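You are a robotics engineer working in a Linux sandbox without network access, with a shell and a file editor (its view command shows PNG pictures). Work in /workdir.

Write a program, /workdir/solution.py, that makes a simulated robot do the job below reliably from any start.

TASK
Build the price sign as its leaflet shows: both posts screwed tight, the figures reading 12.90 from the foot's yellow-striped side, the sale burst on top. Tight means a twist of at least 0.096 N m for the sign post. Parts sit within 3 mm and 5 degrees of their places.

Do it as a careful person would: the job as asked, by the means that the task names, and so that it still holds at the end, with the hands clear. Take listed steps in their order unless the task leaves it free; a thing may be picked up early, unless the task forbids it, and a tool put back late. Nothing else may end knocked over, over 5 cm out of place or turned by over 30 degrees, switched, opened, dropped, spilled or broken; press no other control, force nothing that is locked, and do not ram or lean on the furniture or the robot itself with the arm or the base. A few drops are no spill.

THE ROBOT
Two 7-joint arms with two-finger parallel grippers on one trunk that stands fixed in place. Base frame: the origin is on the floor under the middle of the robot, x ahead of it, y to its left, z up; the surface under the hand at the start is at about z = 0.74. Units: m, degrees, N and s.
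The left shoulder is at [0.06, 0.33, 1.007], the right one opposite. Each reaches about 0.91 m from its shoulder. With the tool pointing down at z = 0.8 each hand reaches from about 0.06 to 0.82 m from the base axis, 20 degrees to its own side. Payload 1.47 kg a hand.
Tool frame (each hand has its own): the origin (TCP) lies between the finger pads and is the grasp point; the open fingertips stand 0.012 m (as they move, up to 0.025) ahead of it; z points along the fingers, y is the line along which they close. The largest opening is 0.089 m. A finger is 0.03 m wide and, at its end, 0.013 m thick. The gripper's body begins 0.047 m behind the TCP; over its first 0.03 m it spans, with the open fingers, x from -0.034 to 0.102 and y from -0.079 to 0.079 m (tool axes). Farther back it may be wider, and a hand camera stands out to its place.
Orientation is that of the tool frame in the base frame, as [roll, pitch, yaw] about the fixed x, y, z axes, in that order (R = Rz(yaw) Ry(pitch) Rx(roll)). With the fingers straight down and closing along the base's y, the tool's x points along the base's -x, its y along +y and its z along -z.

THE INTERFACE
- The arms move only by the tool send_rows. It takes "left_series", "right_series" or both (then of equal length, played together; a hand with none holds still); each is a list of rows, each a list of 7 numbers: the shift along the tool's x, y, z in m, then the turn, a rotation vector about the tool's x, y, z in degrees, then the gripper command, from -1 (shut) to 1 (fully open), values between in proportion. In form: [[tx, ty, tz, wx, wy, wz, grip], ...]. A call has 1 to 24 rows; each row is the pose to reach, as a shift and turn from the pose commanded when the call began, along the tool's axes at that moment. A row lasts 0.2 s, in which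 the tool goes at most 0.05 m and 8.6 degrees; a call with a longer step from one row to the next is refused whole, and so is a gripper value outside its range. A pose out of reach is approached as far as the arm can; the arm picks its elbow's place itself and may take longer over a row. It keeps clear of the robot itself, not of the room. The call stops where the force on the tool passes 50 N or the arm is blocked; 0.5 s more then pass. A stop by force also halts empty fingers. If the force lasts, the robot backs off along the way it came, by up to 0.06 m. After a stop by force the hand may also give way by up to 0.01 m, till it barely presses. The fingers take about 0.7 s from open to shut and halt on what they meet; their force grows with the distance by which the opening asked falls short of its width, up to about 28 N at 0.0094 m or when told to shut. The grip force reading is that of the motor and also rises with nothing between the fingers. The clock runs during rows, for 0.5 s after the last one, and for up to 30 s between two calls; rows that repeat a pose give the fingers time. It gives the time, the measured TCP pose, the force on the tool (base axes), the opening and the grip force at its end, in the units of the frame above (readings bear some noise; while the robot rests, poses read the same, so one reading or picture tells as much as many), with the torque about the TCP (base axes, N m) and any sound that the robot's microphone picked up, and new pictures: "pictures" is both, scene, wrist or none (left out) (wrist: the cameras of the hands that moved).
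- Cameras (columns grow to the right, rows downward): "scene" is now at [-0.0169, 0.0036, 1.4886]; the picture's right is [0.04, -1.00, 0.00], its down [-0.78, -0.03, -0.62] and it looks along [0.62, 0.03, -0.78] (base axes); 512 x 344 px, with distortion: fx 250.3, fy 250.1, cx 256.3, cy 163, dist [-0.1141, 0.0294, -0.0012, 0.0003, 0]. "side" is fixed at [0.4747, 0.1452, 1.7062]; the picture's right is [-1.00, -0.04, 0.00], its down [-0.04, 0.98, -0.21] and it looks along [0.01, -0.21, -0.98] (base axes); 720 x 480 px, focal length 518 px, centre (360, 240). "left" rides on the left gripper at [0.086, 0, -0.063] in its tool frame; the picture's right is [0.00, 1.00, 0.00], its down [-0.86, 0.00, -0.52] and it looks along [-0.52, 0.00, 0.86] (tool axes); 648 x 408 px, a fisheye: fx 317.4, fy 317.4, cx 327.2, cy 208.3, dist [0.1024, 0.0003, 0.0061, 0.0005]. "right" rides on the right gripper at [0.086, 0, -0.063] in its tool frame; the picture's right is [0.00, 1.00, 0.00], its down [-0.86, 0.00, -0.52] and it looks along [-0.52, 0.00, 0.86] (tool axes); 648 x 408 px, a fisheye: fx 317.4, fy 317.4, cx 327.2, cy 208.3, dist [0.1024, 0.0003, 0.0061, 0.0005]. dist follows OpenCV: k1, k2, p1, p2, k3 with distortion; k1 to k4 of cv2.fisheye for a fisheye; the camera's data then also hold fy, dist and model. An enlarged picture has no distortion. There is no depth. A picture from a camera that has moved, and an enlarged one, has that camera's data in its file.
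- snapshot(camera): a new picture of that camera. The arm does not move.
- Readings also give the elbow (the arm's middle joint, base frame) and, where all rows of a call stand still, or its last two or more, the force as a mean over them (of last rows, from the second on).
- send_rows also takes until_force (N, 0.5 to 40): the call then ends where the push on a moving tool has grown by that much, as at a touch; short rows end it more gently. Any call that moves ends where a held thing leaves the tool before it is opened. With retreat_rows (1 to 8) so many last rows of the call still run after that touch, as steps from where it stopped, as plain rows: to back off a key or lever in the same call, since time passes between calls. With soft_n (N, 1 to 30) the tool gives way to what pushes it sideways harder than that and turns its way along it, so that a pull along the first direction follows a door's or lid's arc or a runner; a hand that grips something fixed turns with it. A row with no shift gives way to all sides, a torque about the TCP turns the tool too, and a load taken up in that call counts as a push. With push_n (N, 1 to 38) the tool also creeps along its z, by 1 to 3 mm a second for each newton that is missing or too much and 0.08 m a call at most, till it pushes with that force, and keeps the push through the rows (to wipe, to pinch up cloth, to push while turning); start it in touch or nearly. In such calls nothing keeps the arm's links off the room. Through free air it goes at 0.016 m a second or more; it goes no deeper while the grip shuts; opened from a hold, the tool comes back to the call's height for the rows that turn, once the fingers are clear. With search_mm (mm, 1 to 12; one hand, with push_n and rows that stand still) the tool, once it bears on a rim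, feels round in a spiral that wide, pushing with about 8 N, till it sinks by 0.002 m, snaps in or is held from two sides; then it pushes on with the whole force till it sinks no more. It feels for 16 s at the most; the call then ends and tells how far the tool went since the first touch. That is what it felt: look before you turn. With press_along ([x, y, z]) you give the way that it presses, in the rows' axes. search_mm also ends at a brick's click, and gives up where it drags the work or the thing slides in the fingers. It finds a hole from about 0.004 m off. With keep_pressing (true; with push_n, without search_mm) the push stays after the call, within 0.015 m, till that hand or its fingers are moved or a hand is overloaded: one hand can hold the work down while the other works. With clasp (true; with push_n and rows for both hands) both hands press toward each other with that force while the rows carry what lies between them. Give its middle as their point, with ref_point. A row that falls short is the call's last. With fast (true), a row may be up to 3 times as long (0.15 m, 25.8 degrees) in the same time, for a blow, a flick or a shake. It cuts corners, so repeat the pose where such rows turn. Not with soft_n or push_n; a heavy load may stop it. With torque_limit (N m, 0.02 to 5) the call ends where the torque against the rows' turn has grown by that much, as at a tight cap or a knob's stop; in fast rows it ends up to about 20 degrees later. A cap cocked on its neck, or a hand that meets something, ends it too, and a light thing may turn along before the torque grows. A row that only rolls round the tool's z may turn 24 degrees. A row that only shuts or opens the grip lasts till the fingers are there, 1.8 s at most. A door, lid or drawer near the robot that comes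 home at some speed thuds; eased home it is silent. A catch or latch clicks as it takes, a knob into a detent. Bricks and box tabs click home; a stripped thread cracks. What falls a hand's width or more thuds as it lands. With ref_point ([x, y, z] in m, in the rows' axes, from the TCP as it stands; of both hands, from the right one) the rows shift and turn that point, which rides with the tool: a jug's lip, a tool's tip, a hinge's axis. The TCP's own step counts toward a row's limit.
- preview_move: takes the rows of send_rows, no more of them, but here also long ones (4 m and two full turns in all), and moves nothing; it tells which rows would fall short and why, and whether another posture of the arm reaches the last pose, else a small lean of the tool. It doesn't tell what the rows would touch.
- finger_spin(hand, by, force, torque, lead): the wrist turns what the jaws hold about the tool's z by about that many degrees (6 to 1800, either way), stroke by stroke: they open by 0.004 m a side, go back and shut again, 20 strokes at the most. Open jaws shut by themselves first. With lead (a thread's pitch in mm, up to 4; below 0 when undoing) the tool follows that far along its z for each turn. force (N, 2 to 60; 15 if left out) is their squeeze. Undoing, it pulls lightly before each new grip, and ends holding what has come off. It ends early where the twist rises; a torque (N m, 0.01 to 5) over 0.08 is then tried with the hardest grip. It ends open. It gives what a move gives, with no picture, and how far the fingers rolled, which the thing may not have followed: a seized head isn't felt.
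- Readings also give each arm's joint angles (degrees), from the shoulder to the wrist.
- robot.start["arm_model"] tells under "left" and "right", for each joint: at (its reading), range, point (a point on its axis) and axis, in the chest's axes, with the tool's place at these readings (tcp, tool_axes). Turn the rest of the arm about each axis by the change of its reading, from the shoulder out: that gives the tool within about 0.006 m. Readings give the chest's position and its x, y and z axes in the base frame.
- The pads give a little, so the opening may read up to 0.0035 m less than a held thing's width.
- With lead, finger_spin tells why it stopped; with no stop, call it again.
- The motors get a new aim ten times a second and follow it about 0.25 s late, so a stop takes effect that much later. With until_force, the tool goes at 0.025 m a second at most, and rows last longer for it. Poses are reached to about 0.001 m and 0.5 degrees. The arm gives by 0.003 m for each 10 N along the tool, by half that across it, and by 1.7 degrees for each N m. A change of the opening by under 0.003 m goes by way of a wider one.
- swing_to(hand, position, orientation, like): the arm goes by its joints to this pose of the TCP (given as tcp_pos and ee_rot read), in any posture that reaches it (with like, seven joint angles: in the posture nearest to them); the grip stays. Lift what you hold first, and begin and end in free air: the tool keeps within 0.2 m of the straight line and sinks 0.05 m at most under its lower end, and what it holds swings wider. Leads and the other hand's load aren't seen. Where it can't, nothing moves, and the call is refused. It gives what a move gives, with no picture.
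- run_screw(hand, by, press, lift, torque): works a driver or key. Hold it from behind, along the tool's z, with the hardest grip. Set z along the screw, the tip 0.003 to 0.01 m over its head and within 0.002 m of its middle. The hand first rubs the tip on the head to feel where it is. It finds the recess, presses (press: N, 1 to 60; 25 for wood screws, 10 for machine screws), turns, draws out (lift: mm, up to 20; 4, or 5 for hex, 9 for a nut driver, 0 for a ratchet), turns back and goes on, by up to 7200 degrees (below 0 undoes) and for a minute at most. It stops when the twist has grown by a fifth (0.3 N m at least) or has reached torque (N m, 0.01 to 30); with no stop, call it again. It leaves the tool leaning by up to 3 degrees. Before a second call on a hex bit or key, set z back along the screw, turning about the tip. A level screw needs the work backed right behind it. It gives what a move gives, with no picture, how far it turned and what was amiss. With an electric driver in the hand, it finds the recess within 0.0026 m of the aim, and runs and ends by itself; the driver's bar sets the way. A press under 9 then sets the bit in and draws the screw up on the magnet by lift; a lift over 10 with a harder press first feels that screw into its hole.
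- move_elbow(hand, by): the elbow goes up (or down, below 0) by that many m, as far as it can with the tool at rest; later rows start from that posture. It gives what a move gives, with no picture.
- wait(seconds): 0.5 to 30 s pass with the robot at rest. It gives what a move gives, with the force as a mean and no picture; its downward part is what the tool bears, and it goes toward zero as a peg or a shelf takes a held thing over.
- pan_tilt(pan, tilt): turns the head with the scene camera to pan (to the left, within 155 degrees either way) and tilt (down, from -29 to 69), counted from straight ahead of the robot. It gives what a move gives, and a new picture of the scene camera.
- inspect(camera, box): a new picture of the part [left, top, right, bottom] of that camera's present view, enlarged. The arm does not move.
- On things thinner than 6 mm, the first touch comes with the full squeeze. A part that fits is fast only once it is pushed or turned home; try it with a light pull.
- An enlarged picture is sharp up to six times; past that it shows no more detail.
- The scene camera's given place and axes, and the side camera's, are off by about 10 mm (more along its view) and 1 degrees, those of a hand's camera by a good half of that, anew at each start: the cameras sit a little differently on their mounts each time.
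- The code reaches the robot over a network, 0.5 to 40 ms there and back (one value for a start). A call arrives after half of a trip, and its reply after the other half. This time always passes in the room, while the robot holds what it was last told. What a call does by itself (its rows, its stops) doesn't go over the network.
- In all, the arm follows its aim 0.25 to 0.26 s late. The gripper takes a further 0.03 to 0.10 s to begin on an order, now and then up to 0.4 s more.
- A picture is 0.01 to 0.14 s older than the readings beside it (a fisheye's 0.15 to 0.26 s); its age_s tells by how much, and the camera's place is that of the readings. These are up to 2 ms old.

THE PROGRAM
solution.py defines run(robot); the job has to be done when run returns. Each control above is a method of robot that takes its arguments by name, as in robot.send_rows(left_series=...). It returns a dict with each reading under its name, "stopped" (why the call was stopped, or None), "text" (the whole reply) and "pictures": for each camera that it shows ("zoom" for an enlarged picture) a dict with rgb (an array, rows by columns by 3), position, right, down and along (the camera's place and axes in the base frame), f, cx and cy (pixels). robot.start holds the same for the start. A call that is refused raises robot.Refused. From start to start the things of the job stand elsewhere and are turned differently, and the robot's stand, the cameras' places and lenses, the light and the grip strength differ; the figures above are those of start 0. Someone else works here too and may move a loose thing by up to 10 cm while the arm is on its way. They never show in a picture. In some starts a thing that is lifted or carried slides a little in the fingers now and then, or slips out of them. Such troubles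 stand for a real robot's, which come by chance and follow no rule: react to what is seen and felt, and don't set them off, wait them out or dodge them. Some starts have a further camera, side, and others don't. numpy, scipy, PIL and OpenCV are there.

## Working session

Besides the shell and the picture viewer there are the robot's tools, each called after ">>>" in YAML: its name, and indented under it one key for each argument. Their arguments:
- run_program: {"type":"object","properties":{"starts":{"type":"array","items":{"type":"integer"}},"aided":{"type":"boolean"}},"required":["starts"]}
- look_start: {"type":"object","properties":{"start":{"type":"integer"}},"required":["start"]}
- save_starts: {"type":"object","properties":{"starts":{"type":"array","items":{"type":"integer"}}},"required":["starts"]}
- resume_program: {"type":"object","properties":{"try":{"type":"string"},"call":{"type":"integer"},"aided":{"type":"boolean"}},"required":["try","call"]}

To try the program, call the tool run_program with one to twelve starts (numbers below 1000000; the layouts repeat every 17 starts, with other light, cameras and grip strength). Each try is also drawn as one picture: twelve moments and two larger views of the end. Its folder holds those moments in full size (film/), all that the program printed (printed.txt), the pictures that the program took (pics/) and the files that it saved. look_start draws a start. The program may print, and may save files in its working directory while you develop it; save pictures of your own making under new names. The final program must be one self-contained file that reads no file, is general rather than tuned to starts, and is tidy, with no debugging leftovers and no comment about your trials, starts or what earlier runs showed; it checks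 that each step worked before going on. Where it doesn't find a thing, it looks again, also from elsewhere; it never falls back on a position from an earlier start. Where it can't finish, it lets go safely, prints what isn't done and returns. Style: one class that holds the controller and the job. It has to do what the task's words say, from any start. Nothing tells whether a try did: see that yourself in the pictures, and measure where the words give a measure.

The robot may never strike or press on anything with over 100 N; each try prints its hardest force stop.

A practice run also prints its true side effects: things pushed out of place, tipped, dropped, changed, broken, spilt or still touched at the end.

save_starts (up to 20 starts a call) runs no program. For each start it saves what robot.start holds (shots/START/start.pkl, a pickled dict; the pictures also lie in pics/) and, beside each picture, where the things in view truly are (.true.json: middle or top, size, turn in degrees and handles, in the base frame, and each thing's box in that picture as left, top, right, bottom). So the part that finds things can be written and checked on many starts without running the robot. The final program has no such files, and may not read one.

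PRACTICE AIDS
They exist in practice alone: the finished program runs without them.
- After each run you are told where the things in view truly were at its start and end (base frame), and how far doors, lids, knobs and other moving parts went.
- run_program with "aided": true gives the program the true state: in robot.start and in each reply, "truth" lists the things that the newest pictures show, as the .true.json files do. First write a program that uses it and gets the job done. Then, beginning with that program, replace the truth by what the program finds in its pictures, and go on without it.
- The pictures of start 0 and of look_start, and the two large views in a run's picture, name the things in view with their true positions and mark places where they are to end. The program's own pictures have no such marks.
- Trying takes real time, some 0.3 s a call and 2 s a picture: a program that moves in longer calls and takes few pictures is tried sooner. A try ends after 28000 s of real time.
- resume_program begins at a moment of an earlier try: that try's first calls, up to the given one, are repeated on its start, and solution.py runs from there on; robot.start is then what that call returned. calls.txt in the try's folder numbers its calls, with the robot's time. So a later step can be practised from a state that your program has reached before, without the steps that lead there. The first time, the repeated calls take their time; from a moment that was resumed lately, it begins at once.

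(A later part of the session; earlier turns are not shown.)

```bash
cd /workdir; cat geo.py ctl.py
```

```text
"""Builds the price sign: two posts, the rail, the figures 12.90 and the sale burst."""
from contextlib import suppress
from itertools import product

import cv2
import numpy as np
from scipy.optimize import linear_sum_assignment
from scipy.spatial.transform import Rotation

TABLE = 0.74
TRUNK_FRONT = 0.14
FULL_OPENING = 0.089
FINGERTIP = 0.025
HANDS = ("left", "right")


class Record:
    """A few named values."""

    def __init__(self, **values):
        self.__dict__.update(values)


class Mishap(Exception):
    """A step went wrong; it can be tried again."""


class Unfinished(Exception):
    """The job cannot go on."""


# Poses are 4 x 4 matrices; lengths are in metres and angles in degrees.

inverse = np.linalg.inv


def shift(x=0.0, y=0.0, z=0.0):
    pose = np.eye(4)
    pose[:3, 3] = x, y, z
    return pose


def turn(x=0.0, y=0.0, z=0.0):
    pose = np.eye(4)
    pose[:3, :3] = Rotation.from_rotvec([x, y, z], degrees=True).as_matrix()
    return pose


def apply(pose, points):
    return np.asarray(points) @ pose[:3, :3].T + pose[:3, 3]


def turn_of(pose):
    return Rotation.from_matrix(pose[:3, :3]).as_rotvec(degrees=True)


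def yaw_of(pose):
    return np.degrees(np.arctan2(pose[1, 0], pose[0, 0]))


def gap(first, second):
    """Distance and angle between two poses."""
    step = inverse(first) @ second
    return np.linalg.norm(step[:3, 3]), np.linalg.norm(turn_of(step))


def is_near(first, second, distance, angle):
    return np.less(gap(first, second), (distance, angle)).all()


def alike(poses, pose, distance):
    """Which of the poses are within the distance of this one, and turned nearly as it is."""
    return (np.linalg.norm(poses[:, :3, 3] - pose[:3, 3], axis=1) < distance) & ((poses * pose)[:, :3, :3].sum((1, 2)) > 2.95)


def unit(vectors):
    return vectors / np.linalg.norm(vectors, axis=-1, keepdims=True)


def ramp(value, low, high):
    return np.clip((value - low) / (high - low), 0, 1)


def between(start, goal, step):
    """Poses on the straight way to the goal, at most a row apart."""
    way, swing = goal[:3, 3] - start[:3, 3], turn_of(inverse(start) @ goal)
    count = int(np.ceil(max(1, np.linalg.norm(way) / step, np.linalg.norm(swing) / 7)))
    return [shift(*way * t) @ start @ turn(*swing * t) for t in np.arange(1, count + 1) / count]


def hand_pose(point, azimuth, lean=0.0):
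    """Fingers down at the point, the camera towards the azimuth, the body leaning to that side."""
    return shift(*point) @ turn(z=azimuth) @ turn(x=180) @ turn(y=-lean)


HAND_CAMERA = shift(0.086, 0, -0.063) @ turn(y=-31.1) @ turn(z=90)


def view_pose(point, azimuth, elevation, distance):
    """The tool pose at which the hand's camera looks at the point."""
    pose = hand_pose(point, azimuth, 58.9 - elevation)
    camera = pose @ HAND_CAMERA
    return shift(*(point - camera[:3, 2] * distance - camera[:3, 3])) @ pose


def fingertip(opening):
    """How far the fingertips stand ahead of the tool's origin; they swing back as they open."""
    return FINGERTIP - 2.7 * max(0, opening - 0.02) ** 2


def hand_spheres(opening):
    """Balls (x, y, z, radius) in the tool frame that fill the fingers, and the rest of the hand."""
    tip = fingertip(opening)
    finger = [(0.0125, 0.003, 0.003, 0.003), (0.0125, 0.003, 0.012, 0.003), (0.0125, 0.003, 0.025, 0.003),
              (0.009, 0.007, 0.017, 0.007), (0.009, 0.007, 0.032, 0.007), (0.007, 0.01, 0.047, 0.009)]
    fingers = [(i * x, j * (opening / 2 + y), tip - z, r) for x, y, z, r in finger for i in (-1, 0, 1) for j in (-1, 1)]
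    halves = [(0, opening / 2 + 0.022, tip - 0.063, 0.011), (0, 0.072, -0.056, 0.012), (0, 0.076, -0.072, 0.013),
              (0.012, 0.034, -0.064, 0.019), (-0.012, 0.034, -0.064, 0.019), (0, 0.018, -0.1, 0.037)]
    body = [(x, j * y, z, r) for x, y, z, r in halves for j in (-1, 1)]
    body += [(0.012, 0, -0.064, 0.019), (-0.012, 0, -0.064, 0.019), (-0.04, 0, -0.103, 0.028), (0.09, 0, -0.08, 0.027),
             (0.055, 0, -0.105, 0.015), (0, 0, -0.155, 0.055), (0, 0, -0.21, 0.06)]
    return np.array(fingers), np.array(body)


def arm_chain(arm, angles):
    """For each set of joint angles: the joints' points, their axes and the tool pose."""
    rotation, offset = np.tile(np.eye(3), (len(angles), 1, 1)), np.zeros((len(angles), 3))
    points, axes = [], []
    for point, axis, change in zip(arm.points, arm.axes, np.radians(angles - arm.at).T):
        points.append(rotation @ point + offset)
        axes.append(rotation @ axis)
        rotation = rotation @ Rotation.from_rotvec(change[:, None] * axis).as_matrix()
        offset = points[-1] - rotation @ point
    tool = np.tile(np.eye(4), (len(angles), 1, 1))
    tool[:, :3, :3], tool[:, :3, 3] = rotation @ arm.tool, rotation @ arm.tcp + offset
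    return np.stack(points, 1), np.stack(axes, 1), tool


def arm_solve(arm, poses):
    """Joint angles with the elbow up for each tool pose, and the degrees left to the nearest limit."""
    goal, goal_z = poses[:, :3, 3], poses[:, :3, 2]
    way = goal - 0.25 * goal_z - arm.points[0]
    angles = np.tile([0.0, 25.0, -20.0, 95.0, 0.0, 70.0, 0.0], (len(poses), 1))
    angles[:, 0] = arm.axes[0][2] * np.degrees(np.arctan2(way[:, 1], way[:, 0])) + 20
    free = [0, 1, 3, 4, 5]
    for _ in range(16):
        points, axes, tool = arm_chain(arm, angles)
        tcp, z = tool[:, :3, 3], tool[:, :3, 2]
        error = np.hstack([goal - tcp, 0.2 * (goal_z - z)])
        slope = np.dstack([np.cross(axes, tcp[:, None] - points), 0.2 * np.cross(axes, z[:, None])])[:, free]
        step = np.linalg.solve(slope @ slope.transpose(0, 2, 1) + 2e-4 * np.eye(5), slope @ error[..., None])[..., 0]
        angles[:, free] += np.degrees(step / np.maximum(1, np.abs(step).max(1, keepdims=True) / 0.35))
        angles[:, 3] = np.maximum(angles[:, 3], 30)
    x, goal_x = tool[:, :3, 0], poses[:, :3, 0]
    angles[:, 6] = np.degrees(np.arctan2((np.cross(x, goal_x) * axes[:, 6]).sum(1), (x * goal_x).sum(1)))
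    spare = np.minimum(np.minimum(angles - arm.range[:, 0], arm.range[:, 1] - angles).min(1) - 8, angles[:, 3] - 38)
    return angles, np.where(np.abs(error).max(1) < 1e-3, spare, -1)


# The things. Each has its origin under its middle, x along its width and its front towards -y.

def block(length, width, bottom, top, x=0.0, y=0.0):
    return np.array([(x + i * length / 2, y + j * width / 2, z) for i in (-1, 1) for j in (-1, 1) for z in (bottom, top)])


def rod(radius, bottom, top, x=0.0):
    return np.array([(x + radius * np.cos(a), radius * np.sin(a), z) for a in np.radians(range(0, 360, 30)) for z in (bottom, top)])


def star():
    """The burst's head: its core and its twelve spikes."""
    angles = np.radians(range(0, 360, 15))
    reach = np.tile([1, 0.76], 12)
    rim = np.c_[0.056 * reach * np.cos(angles), 0.0952 + 0.0338 * reach * np.sin(angles)]
    pieces = [rim[1::2]] + [rim[[i - 1, i, i + 1]] for i in range(0, 24, 2)]
    return [np.array([(x, y, z) for x, z in piece for y in (-0.002, 0.002)]) for piece in pieces]


def pinch(tip, azimuth, lean, width=0.0):
    """A grasp with the fingertips at that point of the part."""
    return hand_pose(tip, azimuth, lean) @ shift(z=-fingertip(width))


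def side_grasps(azimuth, heights, beyond, width, leans, frame=np.eye(4)):
    """Slanting grasps for a part that has fallen over; the fingertips' corners reach so far beyond its middle."""
    grasps = []
    for side, height, lean, sign in product((azimuth, azimuth + 180), heights, leans, (-1, 1)):
        corner = 0.0125 * abs(np.cos(np.radians(lean))) + 0.003 * (1 - np.sin(np.radians(lean)))
        tip = apply(turn(z=side), (sign * (corner - beyond), 0, height))
        grasps.append(Record(pose=frame @ pinch(tip, side, sign * lean, width), width=width, opening=width + 0.008, firm=False))
    return grasps


# Poses in which the shut fingertips, or their lower corner, press on the origin.
PRESSES = np.array([hand_pose((0, 0, 0), azimuth, lean) @ shift(-0.015 * np.sign(lean), 0, -FINGERTIP)
                    for azimuth, lean in product(range(0, 360, 20), (0, -20, 20, -35, 35, -50, 50, -65, 65, -75, 75))])


def top_grasps(poses, width, slack=0.016, firm=True):
    return [Record(pose=pose, width=width, opening=width + slack, firm=firm) for pose in poses]


def kind_of(name, solids, looks, attitudes=(np.eye(4),), **traits):
    """A kind of thing: the convex solids it fills, those that show in each tint, and the ways it can stand or lie."""
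    corners = np.vstack(solids)
    middle = (corners.min(0) + corners.max(0)) / 2
    boxes = np.array([(solid.min(0), solid.max(0)) for solid in solids])
    marks = np.vstack([list(product(*(np.linspace(a, b, int((b - a) / 0.015) + 2) for a, b in zip(*boxes[0])))), corners])
    return Record(**dict(dict(shade=-1.0, fallen_looks=looks, least_share=0.42, weight=middle, face=0.004, play=0.0, flips=[turn(z=0), turn(z=180)], grasps=[]), **traits),
                  name=name, solids=solids, looks=looks, corners=corners, middle=middle,
                  radius=np.linalg.norm(corners - middle, axis=1).max(),
                  boxes=boxes, marks=np.unique(marks.round(4), axis=0),
                  attitudes=[shift(*-apply(way, middle)[:2], -apply(way, corners)[:, 2].min()) @ way for way in attitudes])


def is_upright(pose):
    return pose[2, 2] > 0.7


def looks_of(kind, pose):
    return kind.looks if is_upright(pose) else kind.fallen_looks


def middle_of(thing):
    return apply(thing.pose, thing.kind.middle)


STUDS = (-0.06, 0.06)
SOCKETS = dict(zip("1290", (-0.0787, -0.034, 0.034, 0.0787)))
PEGS = (-0.04, 0.04)
RACK_SLOTS = 0.067 * (np.arange(6) - 2.5)
FOOT_TOP, POST_BODY, THREAD, SOCKET_FLOOR, HOLDER_FLOOR = 0.017, 0.07, 0.004, 0.015, 0.008
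FOOT_TRAIL = 0.135
HOVER = 0.03
RAISING = (40, 50, 60, 70, 80)
UPRIGHT, FLAT = np.eye(4), turn(x=90)

FOOT = kind_of(
    "foot", [block(0.199, 0.09, 0, 0.016)] + [block(0.008, 0.008, 0, 0.029, x) for x in STUDS],
    dict(dark=[block(0.199, 0.0776, 0, 0.016, y=0.0058)],
         yellow=[block(0.184, 0.012, 0.016, 0.0165, y=-0.039), block(0.184, 0.0003, 0.0075, 0.0165, y=-0.045)]),
    shade=0.006, flips=[UPRIGHT])

POST_SOLIDS = [rod(0.01, 0, POST_BODY), rod(0.004, POST_BODY, 0.083)]
POST_GLEAM = [rod(0.0079, 0.0005, 0.0695, 0.0032), rod(0.0032, POST_BODY, 0.082, 0.0013)]  # a lying post mirrors the ceiling here
POST = kind_of(
    "post", POST_SOLIDS, dict(pale=[rod(0.01, POST_BODY - 0.0004, POST_BODY)]), (UPRIGHT, turn(y=-90)),
    fallen_looks=dict(pale=POST_GLEAM), depth=0.012, turns=range(0, 360, 30),
    grasps=top_grasps([pinch((0, 0, 0.02), a, 0) for a in range(0, 360, 30)], 0.02)
    + side_grasps(0, [0.038], 0.008, 0.02, RAISING) + side_grasps(0, [0.012, 0.035, 0.058], 0.003, 0.02, (60, 90, 120)))

RAIL_SOLIDS = [block(0.2035, 0.0216, 0, 0.017), block(0.0193, 0.0113, 0.017, 0.039)]
RAIL_SOLIDS += [block(0.0425, 0.0112, 0.017, 0.0295, x) for x in SOCKETS.values()]
RAIL = kind_of(
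    "rail", RAIL_SOLIDS, dict(red=RAIL_SOLIDS), (UPRIGHT, FLAT), depth=0.013, turns=(0, 180), weight=np.array([0, 0, 0.01]),
    grasps=top_grasps([pinch((0, 0, 0.019 + 0.016 * abs(np.sin(np.radians(lean)))), a, lean)
                       for a in (0, 180) for lean in (0, 12, -12, -24, -36)], 0.0115)
    + top_grasps([pinch((x, 0, 0.019), a, 0) for x in (-0.034, 0.034) for a in (0, 180)], 0.0112, 0.01, firm=False)
    + side_grasps(90, [0.0435], 0.009, 0.0193, (62, 70, 78)))

TILE_SOLIDS = [block(0.036, 0.0045, 0, 0.056)]
TILE = kind_of(
    "tile", TILE_SOLIDS, dict(pale=TILE_SOLIDS), (UPRIGHT, FLAT, turn(y=90)), depth=0.015, turns=(0,), play=2.0, face=0.013,
    flips=[turn(z=a) @ way for a in (0, 180) for way in (UPRIGHT, shift(z=0.056) @ turn(y=180))],
    grasps=top_grasps([pinch((0, 0, 0.0185 + abs(lean) / 4000), a, lean) for a in (0, 180) for lean in (0, 12, -12, 24, -24, -36)], 0.0045)
    + top_grasps([pinch((0, 0, 0.031), a, lean) @ shift(z=0.006) for a in (0, 180) for lean in (-130, -90, -50, 50, 90, 130)], 0.0045, 0.01, firm=False)
    + side_grasps(90, [0.033], 0.0018, 0.036, RAISING) + side_grasps(90, [0.023], 0.0018, 0.036, (120, 130, 140))
    + side_grasps(90, [0.008, 0.028, 0.048], 0.0012, 0.036, [90])
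    + side_grasps(90, [0], 0.0012, 0.056, (45, 65, 90, 115, 135), shift(z=0.028) @ turn(y=90)))

BURST_SOLIDS = [block(0.012, 0.004, 0, 0.07)] + star()
BURST = kind_of(
    "burst", BURST_SOLIDS, dict(yellow=BURST_SOLIDS), (UPRIGHT, FLAT), depth=0.025, turns=(0, 180), play=2.5, weight=np.array([0, 0, 0.089]), face=0.022,
    grasps=top_grasps([pinch((0, 0, 0.094), a, lean) @ shift(z=0.02 - abs(lean) / 2000)
                       for a in (0, 180) for lean in (0, 15, -15, -23, -30, -35, -40, -50, -60)], 0.004, 0.026)
    + side_grasps(90, [0.045], 0.0016, 0.012, RAISING + (90, 105, 120, 135)) + side_grasps(90, [0.025], 0.0012, 0.012, (90, 120)))

RACK = kind_of("tile rack", [block(0.41, 0.03, 0, HOLDER_FLOOR)] + [block(0.044, 0.013, 0, 0.023, x) for x in RACK_SLOTS], {})
HOLDER = kind_of("post holder", [block(0.13, 0.05, 0, HOLDER_FLOOR)] + [block(0.008, 0.008, 0, 0.02, x) for x in PEGS], {})
STAND = kind_of("burst stand", [block(0.06, 0.04, 0, HOLDER_FLOOR), block(0.026, 0.018, 0, 0.034)], {})
RACKED_TILES = [block(0.036, 0.0045, 0.02, 0.064, x) for x in RACK_SLOTS]
PEGGED_POSTS = [solid + (x, 0, HOLDER_FLOOR) for solid in POST_SOLIDS for x in PEGS]
STANDING_BURST = [solid + (0, 0, HOLDER_FLOOR) for solid in BURST_SOLIDS]
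FULL_RACK = kind_of("row of tiles", RACK.solids + RACKED_TILES, dict(pale=RACKED_TILES))
FULL_HOLDER = kind_of("pair of posts", HOLDER.solids + PEGGED_POSTS, dict(pale=[rod(0.01, 0.0776, 0.078, x) for x in PEGS]), least_share=0.56)
FULL_STAND = kind_of("burst in its stand", STAND.solids + STANDING_BURST, dict(yellow=STANDING_BURST), play=BURST.play)
OUT_OF_BOUNDS = block(1.6, 0.6, -0.3, 0.7, y=0.3)  # all that lies behind the leaflet's plane
LEAFLET = kind_of("leaflet", [block(0.43, 0.02, -0.01, 0.3, y=0.01), OUT_OF_BOUNDS],
                  dict(pale=[block(0.42, 0, 0, 0.03)], ink=[block(0.135, 0, 0.03, 0.092, 0.125)]), flips=[UPRIGHT])
LEAFLET.attitudes = [turn(x=-27)]

# The centre lines of the printed figures, in millimetres across and up the tile.
STROKES = {
    "0": [(0, 49), (5, 47), (8, 41), (8, 29), (5, 23), (0, 21), (-5, 23), (-8, 29), (-8, 41), (-5, 47), (0, 49)],
    "1": [(-5, 44), (1, 49), (1, 21)],
    "2": [(-7, 44), (-4, 48), (0, 49), (5, 47), (7, 42), (5, 36), (-8, 21), (8, 21)],
    "5": [(7, 49), (-6, 49), (-7, 37), (0, 39), (6, 36), (8, 30), (5, 23), (0, 21), (-7, 24)],
    "7": [(-8, 49), (8, 49), (-2, 21)],
    "9": [(8, 41), (5, 35), (0, 33), (-5, 35), (-8, 41), (-5, 47), (0, 49), (5, 47), (8, 41), (8, 28), (5, 23), (0, 21), (-6, 24)],
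}


def sits(kind, pose, place):
    """Whether a part with this measured pose is in that place."""
    step = inverse(place) @ pose
    angle = np.degrees(np.arccos(min(1, step[2, 2]))) if kind is POST else np.linalg.norm(turn_of(step))
    return np.hypot(*step[:2, 3]) < 0.004 and abs(apply(step, kind.middle)[2] - kind.middle[2]) < 0.0035 and angle < 6


def unrolled(pose):
    """A fallen post's pose with its x axis on top."""
    return pose if is_upright(pose) else pose @ turn(z=np.degrees(np.arctan2(pose[2, 1], pose[2, 0])))


def set_on(kind, pose, height):
    """The pose raised or lowered till the thing's lowest corner is at that height."""
    return shift(z=height - apply(pose, kind.corners)[:, 2].min()) @ pose


def laid_level(kind, pose):
    """The pose turned about the thing's middle till its steepest axis is plumb."""
    axis = pose[:3, np.argmax(np.abs(pose[2, :3]))]
    middle = apply(pose, kind.middle)
    return shift(*middle) @ turn(*np.degrees(np.cross(axis * np.sign(axis[2]), (0, 0, 1)))) @ shift(*-middle) @ pose


def levelled(kind, pose):
    """The pose set level on the table, a holder's plate or the foot, if it nearly is so."""
    level = laid_level(kind, pose)
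    for height in (0, HOLDER_FLOOR, 0.016):
        resting = set_on(kind, level, TABLE + height)
        if np.linalg.norm(apply(resting, kind.corners) - apply(pose, kind.corners), axis=1).max() < 0.005:
            return resting
    return None
from see import *


class Controller:
    def __init__(self, robot):
        self.robot = robot
        self.now = robot.start
        chest = np.array(self.now["chest position"])
        self.arms = {hand: Record(
            at=np.array(model["at"]), range=np.array(model["range"]), points=model["point"] + chest,
            axes=model["axis"] / np.linalg.norm(model["axis"], axis=1, keepdims=True), tcp=model["tcp"] + chest,
            tool=Rotation.from_matrix(np.transpose(model["tool_axes"])).as_matrix())
            for hand, model in robot.start["arm_model"].items()}
        self.lenses = {camera: Record(f=picture["f"], centre=np.array([picture["cx"], picture["cy"]]), size=picture["rgb"].shape[1::-1])
                       for camera, picture in robot.start["pictures"].items()}
        self.mounts = {camera: np.eye(4) for camera in ("scene", *HANDS)}
        self.opening = dict.fromkeys(HANDS, FULL_OPENING)
        self.shunned = {hand: [] for hand in HANDS}
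        self.hand, self.load, self.head, self.overview = HANDS[0], None, None, None
        self.things, self.steps, self.within_reach, self.knocks = [], [], False, 0

    # Moving the arms

    def call(self, name, **arguments):
        reply = getattr(self.robot, name)(**arguments)
        if "left_tcp_pos" in reply:
            self.now = reply
        if self.load:
            part = self.load.part
            part.pose = self.tool() @ inverse(self.load.grasp)
            if abs(self.reading("gripper_width") - self.load.width) > 0.003:
                part.pose, part.lost, self.load = set_on(part.kind, part.pose, TABLE), True, None
                raise Mishap(f"the {part.kind.name} slipped out of the fingers")
        return reply

    def reading(self, name, hand=None):
        return np.array(self.now[f"{hand or self.hand}_{name}"])

    def tool(self, hand=None):
        pose = shift(*self.reading("tcp_pos", hand))
        pose[:3, :3] = Rotation.from_euler("xyz", self.reading("ee_rot", hand), degrees=True).as_matrix()
        return pose

    def rows(self, path, **options):
        """Sends the poses as rows; returns why the call was stopped, if it was."""
        back, grip = inverse(self.tool()), 2 * self.opening[self.hand] / FULL_OPENING - 1
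        series = [[float(v) for v in (*(back @ pose)[:3, 3], *turn_of(back @ pose), grip)] for pose in path]
        return self.call("send_rows", **{self.hand + "_series": series}, **options)["stopped"]

    def line(self, goal, step=0.02, **options):
        """Goes straight to the goal; returns why it was stopped, if it was."""
        path = between(self.tool(), goal, step) + [goal]
        for first in range(0, len(path), 24):
            stage = path[first:first + 24]
            if stopped := self.rows(stage, **options):
                return stopped
            if not is_near(self.tool(), stage[-1], 0.025, 1.5):
                return "out of reach"
        return None

    def rise(self, height):
        self.line(shift(z=height) @ self.tool(), 0.01)

    def settle(self, goal):
        """Goes straight to the goal and takes out what error is left."""
        for _ in range(3):
            if not is_near(self.tool(), goal, 0.0006, 0.5):
                self.line(goal, 0.012)
        if not is_near(self.tool(), goal, 0.005, 3):
            self.shunned[self.hand].append((goal, 3))
            raise Mishap(f"the {self.hand} hand did not get there")

    def jaws(self, opening):
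        self.opening[self.hand] = min(opening, FULL_OPENING)
        self.rows([self.tool()] * 2)
        return self.reading("gripper_width")

    def swing_to(self, pose, angles):
        """Goes by the joints to the pose, in the posture nearest to the angles; returns why it was stopped, if it was."""
        orientation = Rotation.from_matrix(pose[:3, :3]).as_euler("xyz", degrees=True).tolist()
        return self.call("swing_to", hand=self.hand, position=pose[:3, 3].tolist(), orientation=orientation, like=angles.tolist())["stopped"]

    def swing(self, goal):
        """Goes to the goal by the joints, in two halves if the arm finds no way in one; returns whether it got there."""
        arm, start, before = self.arms[self.hand], self.tool(), self.reading("joint angles")
        angles = arm_solve(arm, goal[None])[0][0]
        halfway = (angles + before) / 2
        for stages in ([(goal, angles)], [(arm_chain(arm, halfway[None])[2][0], halfway), (goal, angles)]):
            with suppress(self.robot.Refused):
                if not any(self.swing_to(*stage) for stage in stages):
                    return not self.rows([self.tool()])
                self.knocks += 1
                self.swing_to(start, before)
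                break
        if self.knocks > 2:
            raise Unfinished("the arms keep meeting something unseen")
        return False

    def room(self, angles):
        """For each posture, the least room round the working arm and its load."""
        return np.min(self.clearance(self.hand, angles, self.opening[self.hand], load=self.load), 0)

    def perches(self, pose):
        """The pose itself, and poses over it between which and it the hand has a free straight way."""
        arm, found = self.arms[self.hand], []
        inward = (arm.points[0] - pose[:3, 3]) * (0.6, 0.6, 0)
        for rise in (0, 0.04, 0.09, 0.15):
            top = shift(*inward * max(0, rise - 0.04)) @ shift(z=rise) @ pose
            angles, spare = arm_solve(arm, np.array([pose, *between(pose, top, 0.01)]))
            rooms = self.room(angles)
            if not rise or spare[-1] >= 0 and rooms.min() > min(0.004, rooms[0] - 0.002):
                found.append(Record(pose=top, angles=angles[-1], rise=rise, room=rooms[0]))
        return found

    def routes(self, goal):
        """Ways to rise, swing over and come down to the goal, the plainest first, each with the room that it leaves to spare."""
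        arm, starts, ends = self.arms[self.hand], self.perches(self.tool()), self.perches(goal)
        starts[0].angles = self.reading("joint angles")
        needed = min(0.01, starts[0].room - 0.002, ends[0].room - 0.002)
        for arch, (first, last) in product((0, 0.1, 0.2), sorted(product(starts, ends), key=lambda pair: pair[0].rise + pair[1].rise)):
            crest = shift(z=arch) @ arm_chain(arm, (first.angles + last.angles)[None] / 2)[2]
            over, spare = arm_solve(arm, crest)
            if not arch or spare[0] >= 0:
                postures = [first.angles, *over[:bool(arch)], last.angles]
                arc = np.vstack([np.linspace(*leg, 60) for leg in zip(postures, postures[1:])])
                yield Record(first=first, last=last, swings=[*crest[:bool(arch)], last.pose], spare=self.room(arc).min() - needed)

    def travel(self, goal):
        """Takes the hand to the goal, as high over the things on the table as is needed; returns whether it got there."""
        best = None
        for route in self.routes(goal):
            if route.spare > (best.spare + 0.002 if best else 0):
                best = route
                if best.spare > 0.015:
                    break
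        if best:
            if best.first.rise:
                self.line(best.first.pose)
            if all(self.swing(pose) for pose in best.swings) and best.last.rise and self.line(goal, until_force=8):
                self.line(best.last.pose)
        self.log("  route", best and (best.first.rise, len(best.swings), best.last.rise, round(best.spare * 1000)))
        if is_near(self.tool(), goal, 0.015, 6):
            return True
        self.shunned[self.hand].append((goal, np.inf))
        return False

    def reach(self, goal):
        if not self.travel(goal):
            raise Mishap(f"the {self.hand} hand did not get there")

    def rest_pose(self, hand):
        side = 1 if hand == "left" else -1
        return hand_pose((0.25, 0.36 * side, 1.08), -120 * side)

    def park(self):
        if gap(self.tool(), self.rest_pose(self.hand))[0] > 0.02:
            self.reach(self.rest_pose(self.hand))

    def use(self, hand):
        """Makes this the working hand, unless the other one holds a part; the other one gets out of the way."""
        if hand != self.hand and not self.load:
            self.park()
            self.hand = hand

    # Room and reach

    def nearer_hand(self, point):
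        return min(HANDS, key=lambda hand: np.linalg.norm(self.arms[hand].points[0] - point))

    def others(self, *parts):
        """The things whose places are known, without these."""
        return [thing for thing in self.things if not thing.lost and not any(thing is part for part in parts)]

    def distances(self, points, without=(), table=True):
        """Distance of each point from the table and the things on it."""
        nearest = points[..., 2] - TABLE if table else np.full(points.shape[:-1], np.inf)
        for thing in self.others(*without, self.load and self.load.part):
            near = np.linalg.norm(points - middle_of(thing), axis=-1) < thing.kind.radius + 0.11
            local = apply(inverse(thing.pose), points[near])[:, None]
            beyond = np.maximum(thing.kind.boxes[:, 0] - local, local - thing.kind.boxes[:, 1])
            nearest[near] = np.minimum(nearest[near], np.linalg.norm(np.maximum(beyond, 0), axis=-1).min(1))
        return nearest

    def outside(self, points):
        """How far each point lies outside the outline round all the things on the table."""
        ways = rod(1, 0, 0)[::2].T
        corners = np.vstack([apply(thing.pose, thing.kind.solids[0]) for thing in self.others()])
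        return (points @ ways - (corners @ ways).max(0)).max(-1)

    def clearance(self, hand, angles, opening, target=None, load=None):
        """For each posture, the room round the fingers and their load, and round the hand and arm."""
        joints, _, tools = arm_chain(self.arms[hand], angles)
        fingers, body = hand_spheres(opening)
        if load:
            corners = apply(inverse(load.grasp), load.part.kind.corners)
            fingers = np.vstack([fingers, np.c_[corners, np.zeros(len(corners))]])
        near, far = (balls[:, :3] @ tools[:, :3, :3].transpose(0, 2, 1) + tools[:, None, :3, 3] for balls in (fingers, body))
        share = np.linspace(0, 1, 6)[:, None]
        forearm = joints[:, 3:4] * (1 - share) + joints[:, 5:6] * share
        return ((self.distances(near, [target]) - fingers[:, 3]).min(1),
                np.minimum((np.minimum(self.distances(far), far[..., 0] - TRUNK_FRONT) - body[:, 3]).min(1), self.distances(forearm).min(1) - 0.07))

    def strain(self, hand, poses, opening, target=None, margin=0.0, load=None):
        """What it costs to put the tool at each pose: endless where it is out of reach or would collide."""
        angles, spare = arm_solve(self.arms[hand], poses)
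        cost, reached = np.full(len(poses), np.inf), spare > 0
        if reached.any():
            fingers, body = np.array(self.clearance(hand, angles[reached], opening, target, load)) - margin
            tight = ramp(fingers, 0.004, 0) + 2 * ramp(body, 0.03, 0) ** 2 + ramp(spare[reached], 25, 0) ** 2
            cost[reached] = np.where((fingers > 0) & (body > 0.002), tight, np.inf)
        for pose, penalty in self.shunned[hand]:
            cost[alike(poses, pose, 0.03)] += penalty
        return cost
```

```bash
cd /workdir; cat job.py
```

```text
from eye import *


class Job(Eyes):
    # Planning

    def bare(self, points):
        """Which points lie over the table's plain wood, or over a part that stood on it at the start."""
        wood = cv2.morphologyEx(self.overview.tints["wood"], cv2.MORPH_CLOSE, cv2.getStructuringElement(cv2.MORPH_ELLIPSE, (21, 21)))
        ground = points * (1, 1, 0) + (0, 0, TABLE)
        return (sample(wood, project(self.overview, ground)).reshape(points.shape[:-1]) > 0.5) & (self.outside(ground) < 0.068)

    def table_rests(self, part, attitude, count):
        """Poses in which the part has room on the bare table, mostly near by."""
        margin = 0.028 if is_upright(attitude) else 0.008
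        spots = np.array([shift(x, y, TABLE) for x, y in product(np.arange(0.3, 0.8, 0.02), np.arange(-0.36, 0.37, 0.02))])
        spots = spots[(self.distances(spots[:, :3, 3], [part], table=False) > margin + 0.01) & self.bare(spots[:, :3, 3])]
        poses = (spots[:, None] @ np.array([turn(z=yaw_of(self.rack.pose) + a) @ attitude for a in range(0, 360, 30)])).reshape(-1, 4, 4)
        points = part.kind.marks @ poses[:, :3, :3].transpose(0, 2, 1) + poses[:, None, :3, 3]
        outward = points - points.mean(1, keepdims=True)
        fringe = points + 0.7 * margin * outward / np.linalg.norm(outward[..., :2] + 1e-9, axis=2, keepdims=True)
        poses = poses[(self.distances(points, [part], table=False).min(1) > margin) & self.bare(fringe).all(1)]
        order = np.linalg.norm(poses[:, :3, 3] - part.pose[:3, 3], axis=1) + np.random.default_rng(0).exponential(1.5, len(poses))
        return list(poses[order.argsort()[:count]])

    def rests(self, part):
        """Places where the part can be put down in order to take it anew, and whether each is a socket."""
        kind = part.kind
        berths = [berth @ turn(z=a) for berth in self.berths(part) for a in (kind.turns if kind is POST else (0, 180))]
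        if kind is POST and self.load and self.load.misfits:
            berths = []
        ways = [kind.attitudes[0]] if kind in (RAIL, POST) else []
        if not is_upright(part.pose):
            ways += [kind.attitudes[1] @ turn(z=a) for a in (0, 180)]
        loose = [pose for way in ways for pose in self.table_rests(part, way, 150 if kind is RAIL and is_upright(way) else 36)]
        return [(pose, True) for pose in berths] + [(pose, False) for pose in loose]

    def grasp_costs(self, part, poses, grasps):
        """Cost, by pose of the part, hand and grasp, of holding it there and of lifting it clear."""
        tools = np.array(poses)[:, None] @ np.array([grasp.pose for grasp in grasps])
        costs = np.full((len(poses), len(HANDS), len(grasps)), np.inf)
        lost, part.lost = part.lost, True
        for (index, hand), (opening, firm) in product(enumerate(HANDS), {(grasp.opening, grasp.firm) for grasp in grasps}):
            chosen = np.array([(grasp.opening, grasp.firm) == (opening, firm) for grasp in grasps]) & (tools[..., 2, 2] < -0.1)
            for rise in (0, part.kind.depth + HOVER):
                if chosen.any():
                    cost = self.strain(hand, shift(z=rise) @ tools[chosen], opening, margin=0 if firm else -0.0015)
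                    costs[:, index][chosen] = cost + (costs[:, index][chosen] if rise else 0)
                    chosen[chosen] = np.isfinite(cost)
        part.lost = lost
        return costs + 4 * (1 - np.abs(tools[:, None, :, 2, 2])) + [0 if grasp.firm else 3 for grasp in grasps]

    def plan(self, part, relay=True, aside=False):
        """The cheapest first move towards the part's seat: straight there, or to a rest on the way."""
        kind = part.kind
        grasps = kind.grasps + ([Record(**vars(self.load), pose=self.load.grasp)] if self.load else [])
        takes = [part.pose]
        if kind is RAIL and is_upright(part.pose):
            takes += [part.pose @ shift(z=0.03) @ turn(x=a) @ shift(z=-0.028) for a in (-16, -8, 8, 16)]
        if kind is BURST and is_upright(part.pose):
            takes += [shift(*part.pose[:3, 3]) @ turn(z=yaw_of(part.pose)) @ turn(x=a * kind.play) for a in (-1, 0, 1)]
        take = self.grasp_costs(part, takes, grasps)
        take[1:] += 3
        if self.load:
            take[:] = np.inf
            take[0, HANDS.index(self.hand), -1] = 0
        goals = [(self.seat_of(part) @ turn(z=a), True) for a in kind.turns]
        costs = self.grasp_costs(part, [pose for pose, _ in goals], grasps) + [0 if grasp.firm else np.inf for grasp in grasps]
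        onward = costs.min(0)
        final = not aside and np.isfinite(take.min(0) + onward).any()
        if not final and relay and (goals := self.rests(part) or goals):
            poses = np.array([pose for pose, _ in goals])
            holding = self.grasp_costs(part, poses, grasps) + 2 * np.linalg.norm(poses[:, :3, 3] - part.pose[:3, 3], axis=1)[:, None, None]
            holding[[not socket for _, socket in goals]] += 1
            if self.load:
                onward[:, -1] = np.inf
            else:
                holding[alike(poses, part.pose, 0.015)] = np.inf
            for _ in range(3):
                costs = holding + (holding + onward).min((1, 2), keepdims=True) + 5
                onward = np.minimum(onward, costs.min(0))
        total = costs + take.min(0)
        goal, hand, grasp = np.unravel_index(total.argmin(), total.shape)
        return Record(cost=total.min(), hand=HANDS[hand], grasp=grasps[grasp], take=inverse(part.pose) @ takes[take[:, hand, grasp].argmin()],
                      goal=goals[goal][0], socket=goals[goal][1], final=final, onward=onward)

    def slides(self, part):
        """Poses to which a lying part can be slid in a straight line, on what it lies on or down from that to the table."""
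        marks = apply(part.pose, np.vstack([part.kind.weight, part.kind.marks]))
        marks[:, 2] = np.maximum(marks[:, 2], middle_of(part)[2] + 0.001)
        least = min(0.002, self.distances(marks, [part], table=False).min() - 0.001)
        for heading in range(0, 360, 15):
            for length in np.arange(0.015, 0.16, 0.015):
                way = turn(z=heading)[:3, 0] * length
                if self.distances(marks + way, [part], table=False).min() < least:
                    break
                pose, ground = shift(*way) @ part.pose, (marks + way) * (1, 1, 0) + (0, 0, TABLE + 0.003)
                borne = self.distances(ground, [part], table=False) == 0
                if borne[0]:
                    yield pose
                elif not borne.any() and self.bare(ground).all():
                    yield set_on(part.kind, laid_level(part.kind, pose), TABLE)

    def bearing_point(self, part, heading, lead):
        """Where the fingertips go to move a lying part: on top of it, that far towards its leading edge, or with no lead behind it."""
        kind, centre = part.kind, apply(part.pose, part.kind.weight)
        half_height = np.min(np.ptp(kind.corners, axis=0) / (2 * np.abs(part.pose[2, :3]) + 1e-9))
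        if lead is not None:
            return centre + heading * lead * kind.face + (0, 0, half_height)
        marks = apply(part.pose, kind.marks) - centre
        in_line = marks[np.abs(np.cross(marks, heading)[:, 2]) < 0.014]
        return centre + heading * (np.min(in_line @ heading, initial=0) - 0.012) + (0, 0, 0.002 - half_height)

    def best_slide(self, part, onward):
        """A way to slide the part with the shut fingertips to where it can be taken, or at least has more room."""
        kind, poses = part.kind, np.array(list(self.slides(part)))
        if not len(poses):
            return None
        points = poses[:, :3, :3] @ kind.weight + poses[:, :3, 3]
        ways = (points - apply(part.pose, kind.weight)) * (1, 1, 0)
        takes = self.grasp_costs(part, poses, kind.grasps) + onward
        costs = np.minimum(takes.min((1, 2)), 60) + 12 / (0.5 + np.isfinite(takes).sum((1, 2))) + 15 * np.linalg.norm(ways, axis=1)
        costs -= 60 * np.minimum(0.1, self.distances(points + (0, 0, 0.06), [part], table=False))
        for lead, way in product((None, 0, 0.5, 1), ways[costs.argsort()[:max(30, np.isfinite(takes).any((1, 2)).sum())]]):
            presses = shift(*self.bearing_point(part, unit(way), lead)) @ PRESSES
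            behind = lead is None
            way = way + 0.01 * behind * unit(way)
            stages = [(presses, None if behind else part), (presses @ shift(z=-0.04), None)]
            stages += [(shift(*way * share) @ presses, part) for share in (1, 0.7, 0.4, 0.2)]
            strains = np.tile(3 * presses[:, 2, 2], (len(HANDS), 1))
            for (hand, strain), (stage, target) in product(zip(HANDS, strains), stages):
                if (open_to := np.isfinite(strain)).any():
                    strain[open_to] += self.strain(hand, stage[open_to], 0, target)
            if np.isfinite(strains).any():
                hand, press = np.unravel_index(strains.argmin(), strains.shape)
                return Record(hand=HANDS[hand], press=presses[press], way=way, behind=behind)
        return None

    def spin_pose(self, hand, post):
        """Where the hand has room to turn a quarter each way round the seated post, and at what cost."""
        poses = np.array([self.seat_of(post) @ pinch((0, 0, 0.024), a, 0) for a in range(0, 360, 10)])
        costs = self.strain(hand, poses, 0.03, post)
        windows = np.max([np.roll(costs, k) for k in range(-9, 10)], 0) + costs
        return windows.min(), poses[windows.argmin()]

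    def hardship(self, foot_pose):
        """How hard the posts and the burst would be to fit with the foot standing there."""
        before = [(thing, thing.pose) for thing in self.things]
        self.foot.pose = foot_pose
        cost = sum(min(self.spin_pose(hand, post)[0] for hand in HANDS) for post in self.posts)
        for part in self.steps[:-1]:
            part.pose = self.seat_of(part)
        self.burst.pose = shift(x=0.005) @ self.burst.pose
        if np.isfinite(cost):
            cost += self.plan(self.burst, relay=False).cost
        for thing, pose in before:
            thing.pose = pose
        return cost

    def stretch(self, foot_pose):
        """The larger of the studs' distances from the nearer shoulder."""
        return max(min(np.linalg.norm((apply(foot_pose, (x, 0, 0)) - arm.points[0])[:2]) for arm in self.arms.values()) for x in STUDS)

    def pulls(self):
        """Ways to draw the foot along by a stud; it trails behind the hand like a cart."""
        rim = np.array([(x, y, 0.005) for x in np.linspace(-0.1, 0.1, 11) for y in np.linspace(-0.045, 0.045, 5)])

        def room(pose, *without):
            return self.distances(apply(pose, rim), (self.foot, *without), table=False).min()

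        least = min(0.012, room(self.foot.pose) - 0.001)
        for stud, heading in product(STUDS, range(0, 360, 15)):
            way, pose, blocked = turn(z=heading)[:3, 0], self.foot.pose, False
            grips = np.array([hand_pose((0, 0, 0), heading + side) for side in (-90, 90)])
            for length in np.arange(0.015, 0.14, 0.015):
                swerve = np.degrees(0.015 * (way @ pose[:3, 1]) / FOOT_TRAIL) * np.sign(stud)
                pose = shift(*way * 0.015) @ pose @ shift(x=stud) @ turn(z=swerve) @ shift(x=-stud)
                if room(pose, self.rail) < least:
                    break
                blocked = blocked or room(pose) < least
                yield Record(stud=(stud, 0, FOOT_TOP + FINGERTIP + 0.002), way=way * length, grips=grips, pose=pose,
                             blocked=blocked, cost=10 * length + 1.5 * blocked + 200 * max(0, self.stretch(pose) - 0.68))

    def best_pull(self):
        found = []
        for pull in sorted(self.pulls(), key=lambda pull: pull.cost):
            grips = shift(*apply(self.foot.pose, pull.stud)) @ pull.grips
            costs = np.array([self.strain(hand, grips, 0.03) + self.strain(hand, shift(*pull.way) @ grips, 0.008, self.foot)
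                              for hand in HANDS])
            if np.isfinite(costs).any():
                hand, side = np.unravel_index(costs.argmin(), costs.shape)
                pull.hand, pull.grip = HANDS[hand], pull.grips[side]
                pull.cost += min(20, self.hardship(pull.pose))
                found.append(pull)
                if len(found) == 24:
                    break
        return min(found, key=lambda pull: pull.cost, default=None)

    # Handling the parts

    def grip(self, thing, grasp_at, width, opening):
        """Comes down on the thing and shuts the fingers on it; grasp_at gives the tool's pose for the thing as it stands."""
        self.jaws(opening)
        self.reach(shift(z=0.035) @ grasp_at() @ shift(z=-0.02))
        if thing in (self.foot, self.rail):
            self.confirm(thing)
        goal = grasp_at()
        self.settle(shift(z=0.01) @ goal @ shift(z=-0.02))
        if self.line(goal, 0.005, until_force=4):
            self.rise(0.001)
        else:
            self.settle(goal)
        if gap(self.tool(), goal)[0] > 0.005 or abs(self.jaws(0) - width) > 0.003:
            self.shunned[self.hand].append((goal, 1.5))
            raise Mishap(f"the fingers missed the {thing.kind.name}")

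    def withdraw(self):
        """Takes the open fingers back off the part and up."""
        self.line(self.tool() @ shift(z=-0.02), 0.01)
        self.rise(0.04)

    def take(self, part, move):
        grasp = move.grasp
        self.grip(part, lambda: part.pose @ move.take @ grasp.pose, grasp.width, grasp.opening)
        self.load = Record(part=part, grasp=grasp.pose, width=grasp.width, opening=grasp.opening, firm=grasp.firm, misfits=0)
        self.rise(part.kind.depth + HOVER)

    def lower(self, part, move, place):
        """Lets the held part down into the place, feeling for the opening if it meets the rim; returns whether it is in."""
        goal = place @ self.load.grasp
        depth = part.kind.depth if move.socket else 0
        above, below = shift(z=depth + 0.003) @ goal, shift(z=-0.025) @ goal
        if not self.line(above, 0.005, until_force=3):
            self.settle(above)
            self.line(below, 0.002, until_force=3)
        if not move.socket:
            return True
        bottom = goal[2, 3] + THREAD * (part.kind is POST and move.final)
        entered = bottom + 0.003 if part.kind is RAIL else above[2, 3] - 0.006
        if bottom + 0.002 < self.tool()[2, 3] < above[2, 3] + 0.001:
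            self.line(below, 0.002, until_force=4)
        height = self.tool()[2, 3]
        if height > above[2, 3] + 0.001:
            self.load.grasp = shift(z=height - above[2, 3] + 0.003) @ self.load.grasp
            self.load.misfits += 2 * (part.kind is POST)
        elif height > entered:
            stopped = self.rows([self.tool()] * 2, push_n=6, search_mm=4, press_along=(-self.tool()[2, :3]).tolist())
            return self.tool()[2, 3] < entered or part.kind is not RAIL and "sank" in (stopped or "")
        return height < entered

    def put(self, part, move):
        """Carries the held part to the move's goal and lets go of it there, if it goes in."""
        load, place = self.load, move.goal
        turned = inverse(self.seat_of(part)) @ place @ turn(z=(0, 0.7, -0.7)[load.misfits % 3])
        hover = shift(z=part.kind.depth + HOVER)
        self.reach(shift(z=0.025 * (part.kind is POST and load.firm)) @ hover @ place @ load.grasp)
        if move.final:
            self.confirm(self.foot)
            if part.base is self.rail:
                self.glance(self.rail)
            place = self.seat_of(part) @ turned
        if part.kind is not POST:
            self.gauge()
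        self.settle(hover @ place @ load.grasp)
        if not self.lower(part, move, place) and load.misfits < 5:
            load.misfits += 1
            return self.rise(part.kind.depth + HOVER)
        part.pose, self.load = place, None
        self.jaws(min(load.opening, load.width + 0.012))
        if part.kind is POST and move.final:
            self.screw(part)
        self.withdraw()

    def screw(self, post):
        """Turns the post, which stands between the open fingers, till it is tight."""
        pose = self.spin_pose(self.hand, post)[1]
        pose[:2, 3] = self.tool()[:2, 3]
        if self.swing(shift(z=self.tool()[2, 3] - pose[2, 3]) @ pose):
            self.settle(pose)
        for _ in range(2):
            stopped = self.call("finger_spin", hand=self.hand, by=1440, lead=1.25, torque=0.14)["stopped"]
            post.tight = "torque" in (stopped or "")
            if post.tight:
                break
        self.jaws(0.036)

    def tighten(self, post):
        """Screws in a post that stands loose on its stud."""
        self.use(min(HANDS, key=lambda hand: self.spin_pose(hand, post)[0]))
        self.grip(post, lambda: self.spin_pose(self.hand, post)[1], 0.02, 0.036)
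        self.jaws(0.032)
        self.screw(post)
        self.withdraw()

    def slide(self, part, onward):
        """Slides a lying part that the fingers cannot take to a better place."""
        move = None if self.load or is_upright(part.pose) else self.best_slide(part, onward)
        if move is None:
            raise Unfinished(f"the {part.kind.name} cannot be brought to its place")
        self.use(move.hand)
        self.jaws(0)
        self.reach(move.press @ shift(z=-0.04))
        self.settle(move.press @ shift(z=-0.012))
        touched = self.line(shift(z=-0.006) @ move.press, 0.002, until_force=2)
        if move.behind:
            self.rise(0.001 if touched else 0.006)
            self.line(shift(*move.way) @ self.tool(), 0.005, until_force=8)
        elif touched:
            path = between(self.tool(), shift(*move.way) @ self.tool(), 0.007)
            self.rows(path, push_n=3, press_along=(-self.tool()[2, :3]).tolist())
        part.pose = shift(*move.way * (0.8 if move.behind else 0.4)) @ part.pose
        self.rise(0.004)
        self.withdraw()

    def at_seat(self, part):
        flips = [UPRIGHT] if part.kind is TILE else [UPRIGHT, shift(z=THREAD)] if part.kind is POST else part.kind.flips
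        return any(sits(part.kind, part.pose, self.seat_of(part) @ flip) for flip in flips)

    def check(self, part):
        """Measures the part and notes whether it is in its place in the sign."""
        self.locate(part)
        part.placed = self.at_seat(part) and (part.kind is not POST or part.tight)
        if part.placed and part is self.rail and part.pose[:3, 0] @ self.foot.pose[:3, 0] < 0:
            part.pose = part.pose @ turn(z=180)
        return part.placed

    def advance(self, part, aside=False):
        """Moves the part into its seat, or one step towards it."""
        if not self.load:
            if not part.lost:
                self.use(self.plan(part, aside=aside).hand)
            if self.check(part):
                return
        if not self.load and part.kind is POST and self.at_seat(part):
            self.tighten(part)
        else:
            move = self.plan(part, aside=aside)
            if np.isinf(move.cost):
                return self.slide(part, move.onward)
            self.use(move.hand)
            if not self.load:
                self.take(part, move)
            self.put(part, move)
            if self.load or not move.final:
                return
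        if not self.check(part):
            raise Mishap(f"the {part.kind.name} is not in its place")

    def draw_foot_near(self):
        """Draws the foot a step towards the robot if the arms could not work on it; returns whether it may stay."""
        if self.hardship(self.foot.pose) < 6 and self.stretch(self.foot.pose) < 0.7:
            return True
        pull = self.best_pull()
        if pull is None:
            return True
        if pull.blocked:
            self.things.append(Record(kind=FOOT, pose=pull.pose, lost=False))
            try:
                self.advance(self.rail, aside=True)
            finally:
                self.things.pop()
            return False
        self.use(pull.hand)
        self.grip(self.foot, lambda: shift(*apply(self.foot.pose, pull.stud)) @ pull.grip, 0.008, 0.024)
        self.line(shift(*pull.way) @ self.tool(), 0.006)
        self.jaws(0.03)
        self.withdraw()
        self.foot.pose = pull.pose
        self.follow_foot()
        self.locate(self.foot)
        return False

    def review(self):
        """Measures the foot, and every part on the posts, anew."""
        before = self.foot.pose
        self.locate(self.foot)
        if not is_near(before, self.foot.pose, 0.01, 5) and not all(post.placed for post in self.posts):
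            self.within_reach = False
        for part in self.steps[len(self.posts):]:
            if part.placed and not self.load:
                self.check(part)

    def set_down(self):
        """Lowers whatever is between the fingers till it touches something, and lets go of it."""
        self.load = None
        if self.opening[self.hand] == 0 and self.reading("gripper_width") > 0.003:
            self.line(shift(z=-0.2) @ self.tool(), 0.005, until_force=2)
        self.jaws(self.reading("gripper_width") + 0.014)
        if self.tool()[2, 3] < TABLE + 0.25:
            self.withdraw()

    def recover(self):
        """After a mishap: gets the hand clear and sees how the sign stands."""
        if self.load:
            self.rise(0.03)
        else:
            self.set_down()
        for part in self.steps:
            if part.lost:
                self.locate(part)
        self.review()

    def get_ready(self):
        """Surveys the table, with the head turned another way each time that this fails."""
        for pan in (0, 12, -12, 6, -6):
            with suppress(Mishap, Unfinished, self.robot.Refused):
                return self.survey(pan)
        raise Unfinished("the things on the table cannot be made out")

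    def lay_out(self):
        """Gives each part its seat, and lists the parts in the leaflet's order."""
        figures = [self.tiles[figure] for figure in SOCKETS]
        for post, x in zip(self.posts, STUDS):
            post.base, post.seat, post.tight = self.foot, shift(x, 0, FOOT_TOP), False
        self.rail.base, self.rail.seat = self.foot, shift(z=FOOT_TOP + POST_BODY)
        for part, x in zip(figures + [self.burst], [*SOCKETS.values(), 0]):
            part.base, part.seat = self.rail, shift(x, 0, SOCKET_FLOOR)
        self.steps = self.posts + [self.rail] + figures + [self.burst]

    def work(self):
        """Does the next thing that is to do; returns whether the sign is finished."""
        part = next((part for part in self.steps if not part.placed), None)
        if self.load:
            held = self.load.part
            self.advance(held, aside=self.load.misfits >= 3 or held is not part or not self.within_reach)
        elif not self.within_reach:
            self.within_reach = self.draw_foot_near()
        elif part:
            self.advance(part)
        else:
            self.review()
            return all(part.placed for part in self.steps)
        return False

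    def build(self):
        """Works till the sign is finished, and starts afresh from what it sees after each mishap."""
        self.get_ready()
        self.lay_out()
        trouble = None
        for _ in range(70):
            try:
                if trouble:
                    self.recover()
                    trouble = None
                if self.work():
                    return
            except (Mishap, self.robot.Refused) as mishap:
                trouble = mishap
                self.log("MISHAP", mishap)
        raise Unfinished(trouble or "the parts do not stay in their places")

    def run(self):
        try:
            self.build()
            print("The sign is built.")
        except Unfinished as reason:
            missing = [f"{part.kind.name} {getattr(part, 'figure', '')}".strip() for part in self.steps if not part.placed]
            print(f"Not done, because {reason}. Still to be fitted: {', '.join(missing) or 'everything'}.")
            with suppress(self.robot.Refused):
                self.set_down()
        with suppress(Mishap, Unfinished, self.robot.Refused):
            self.park()
```

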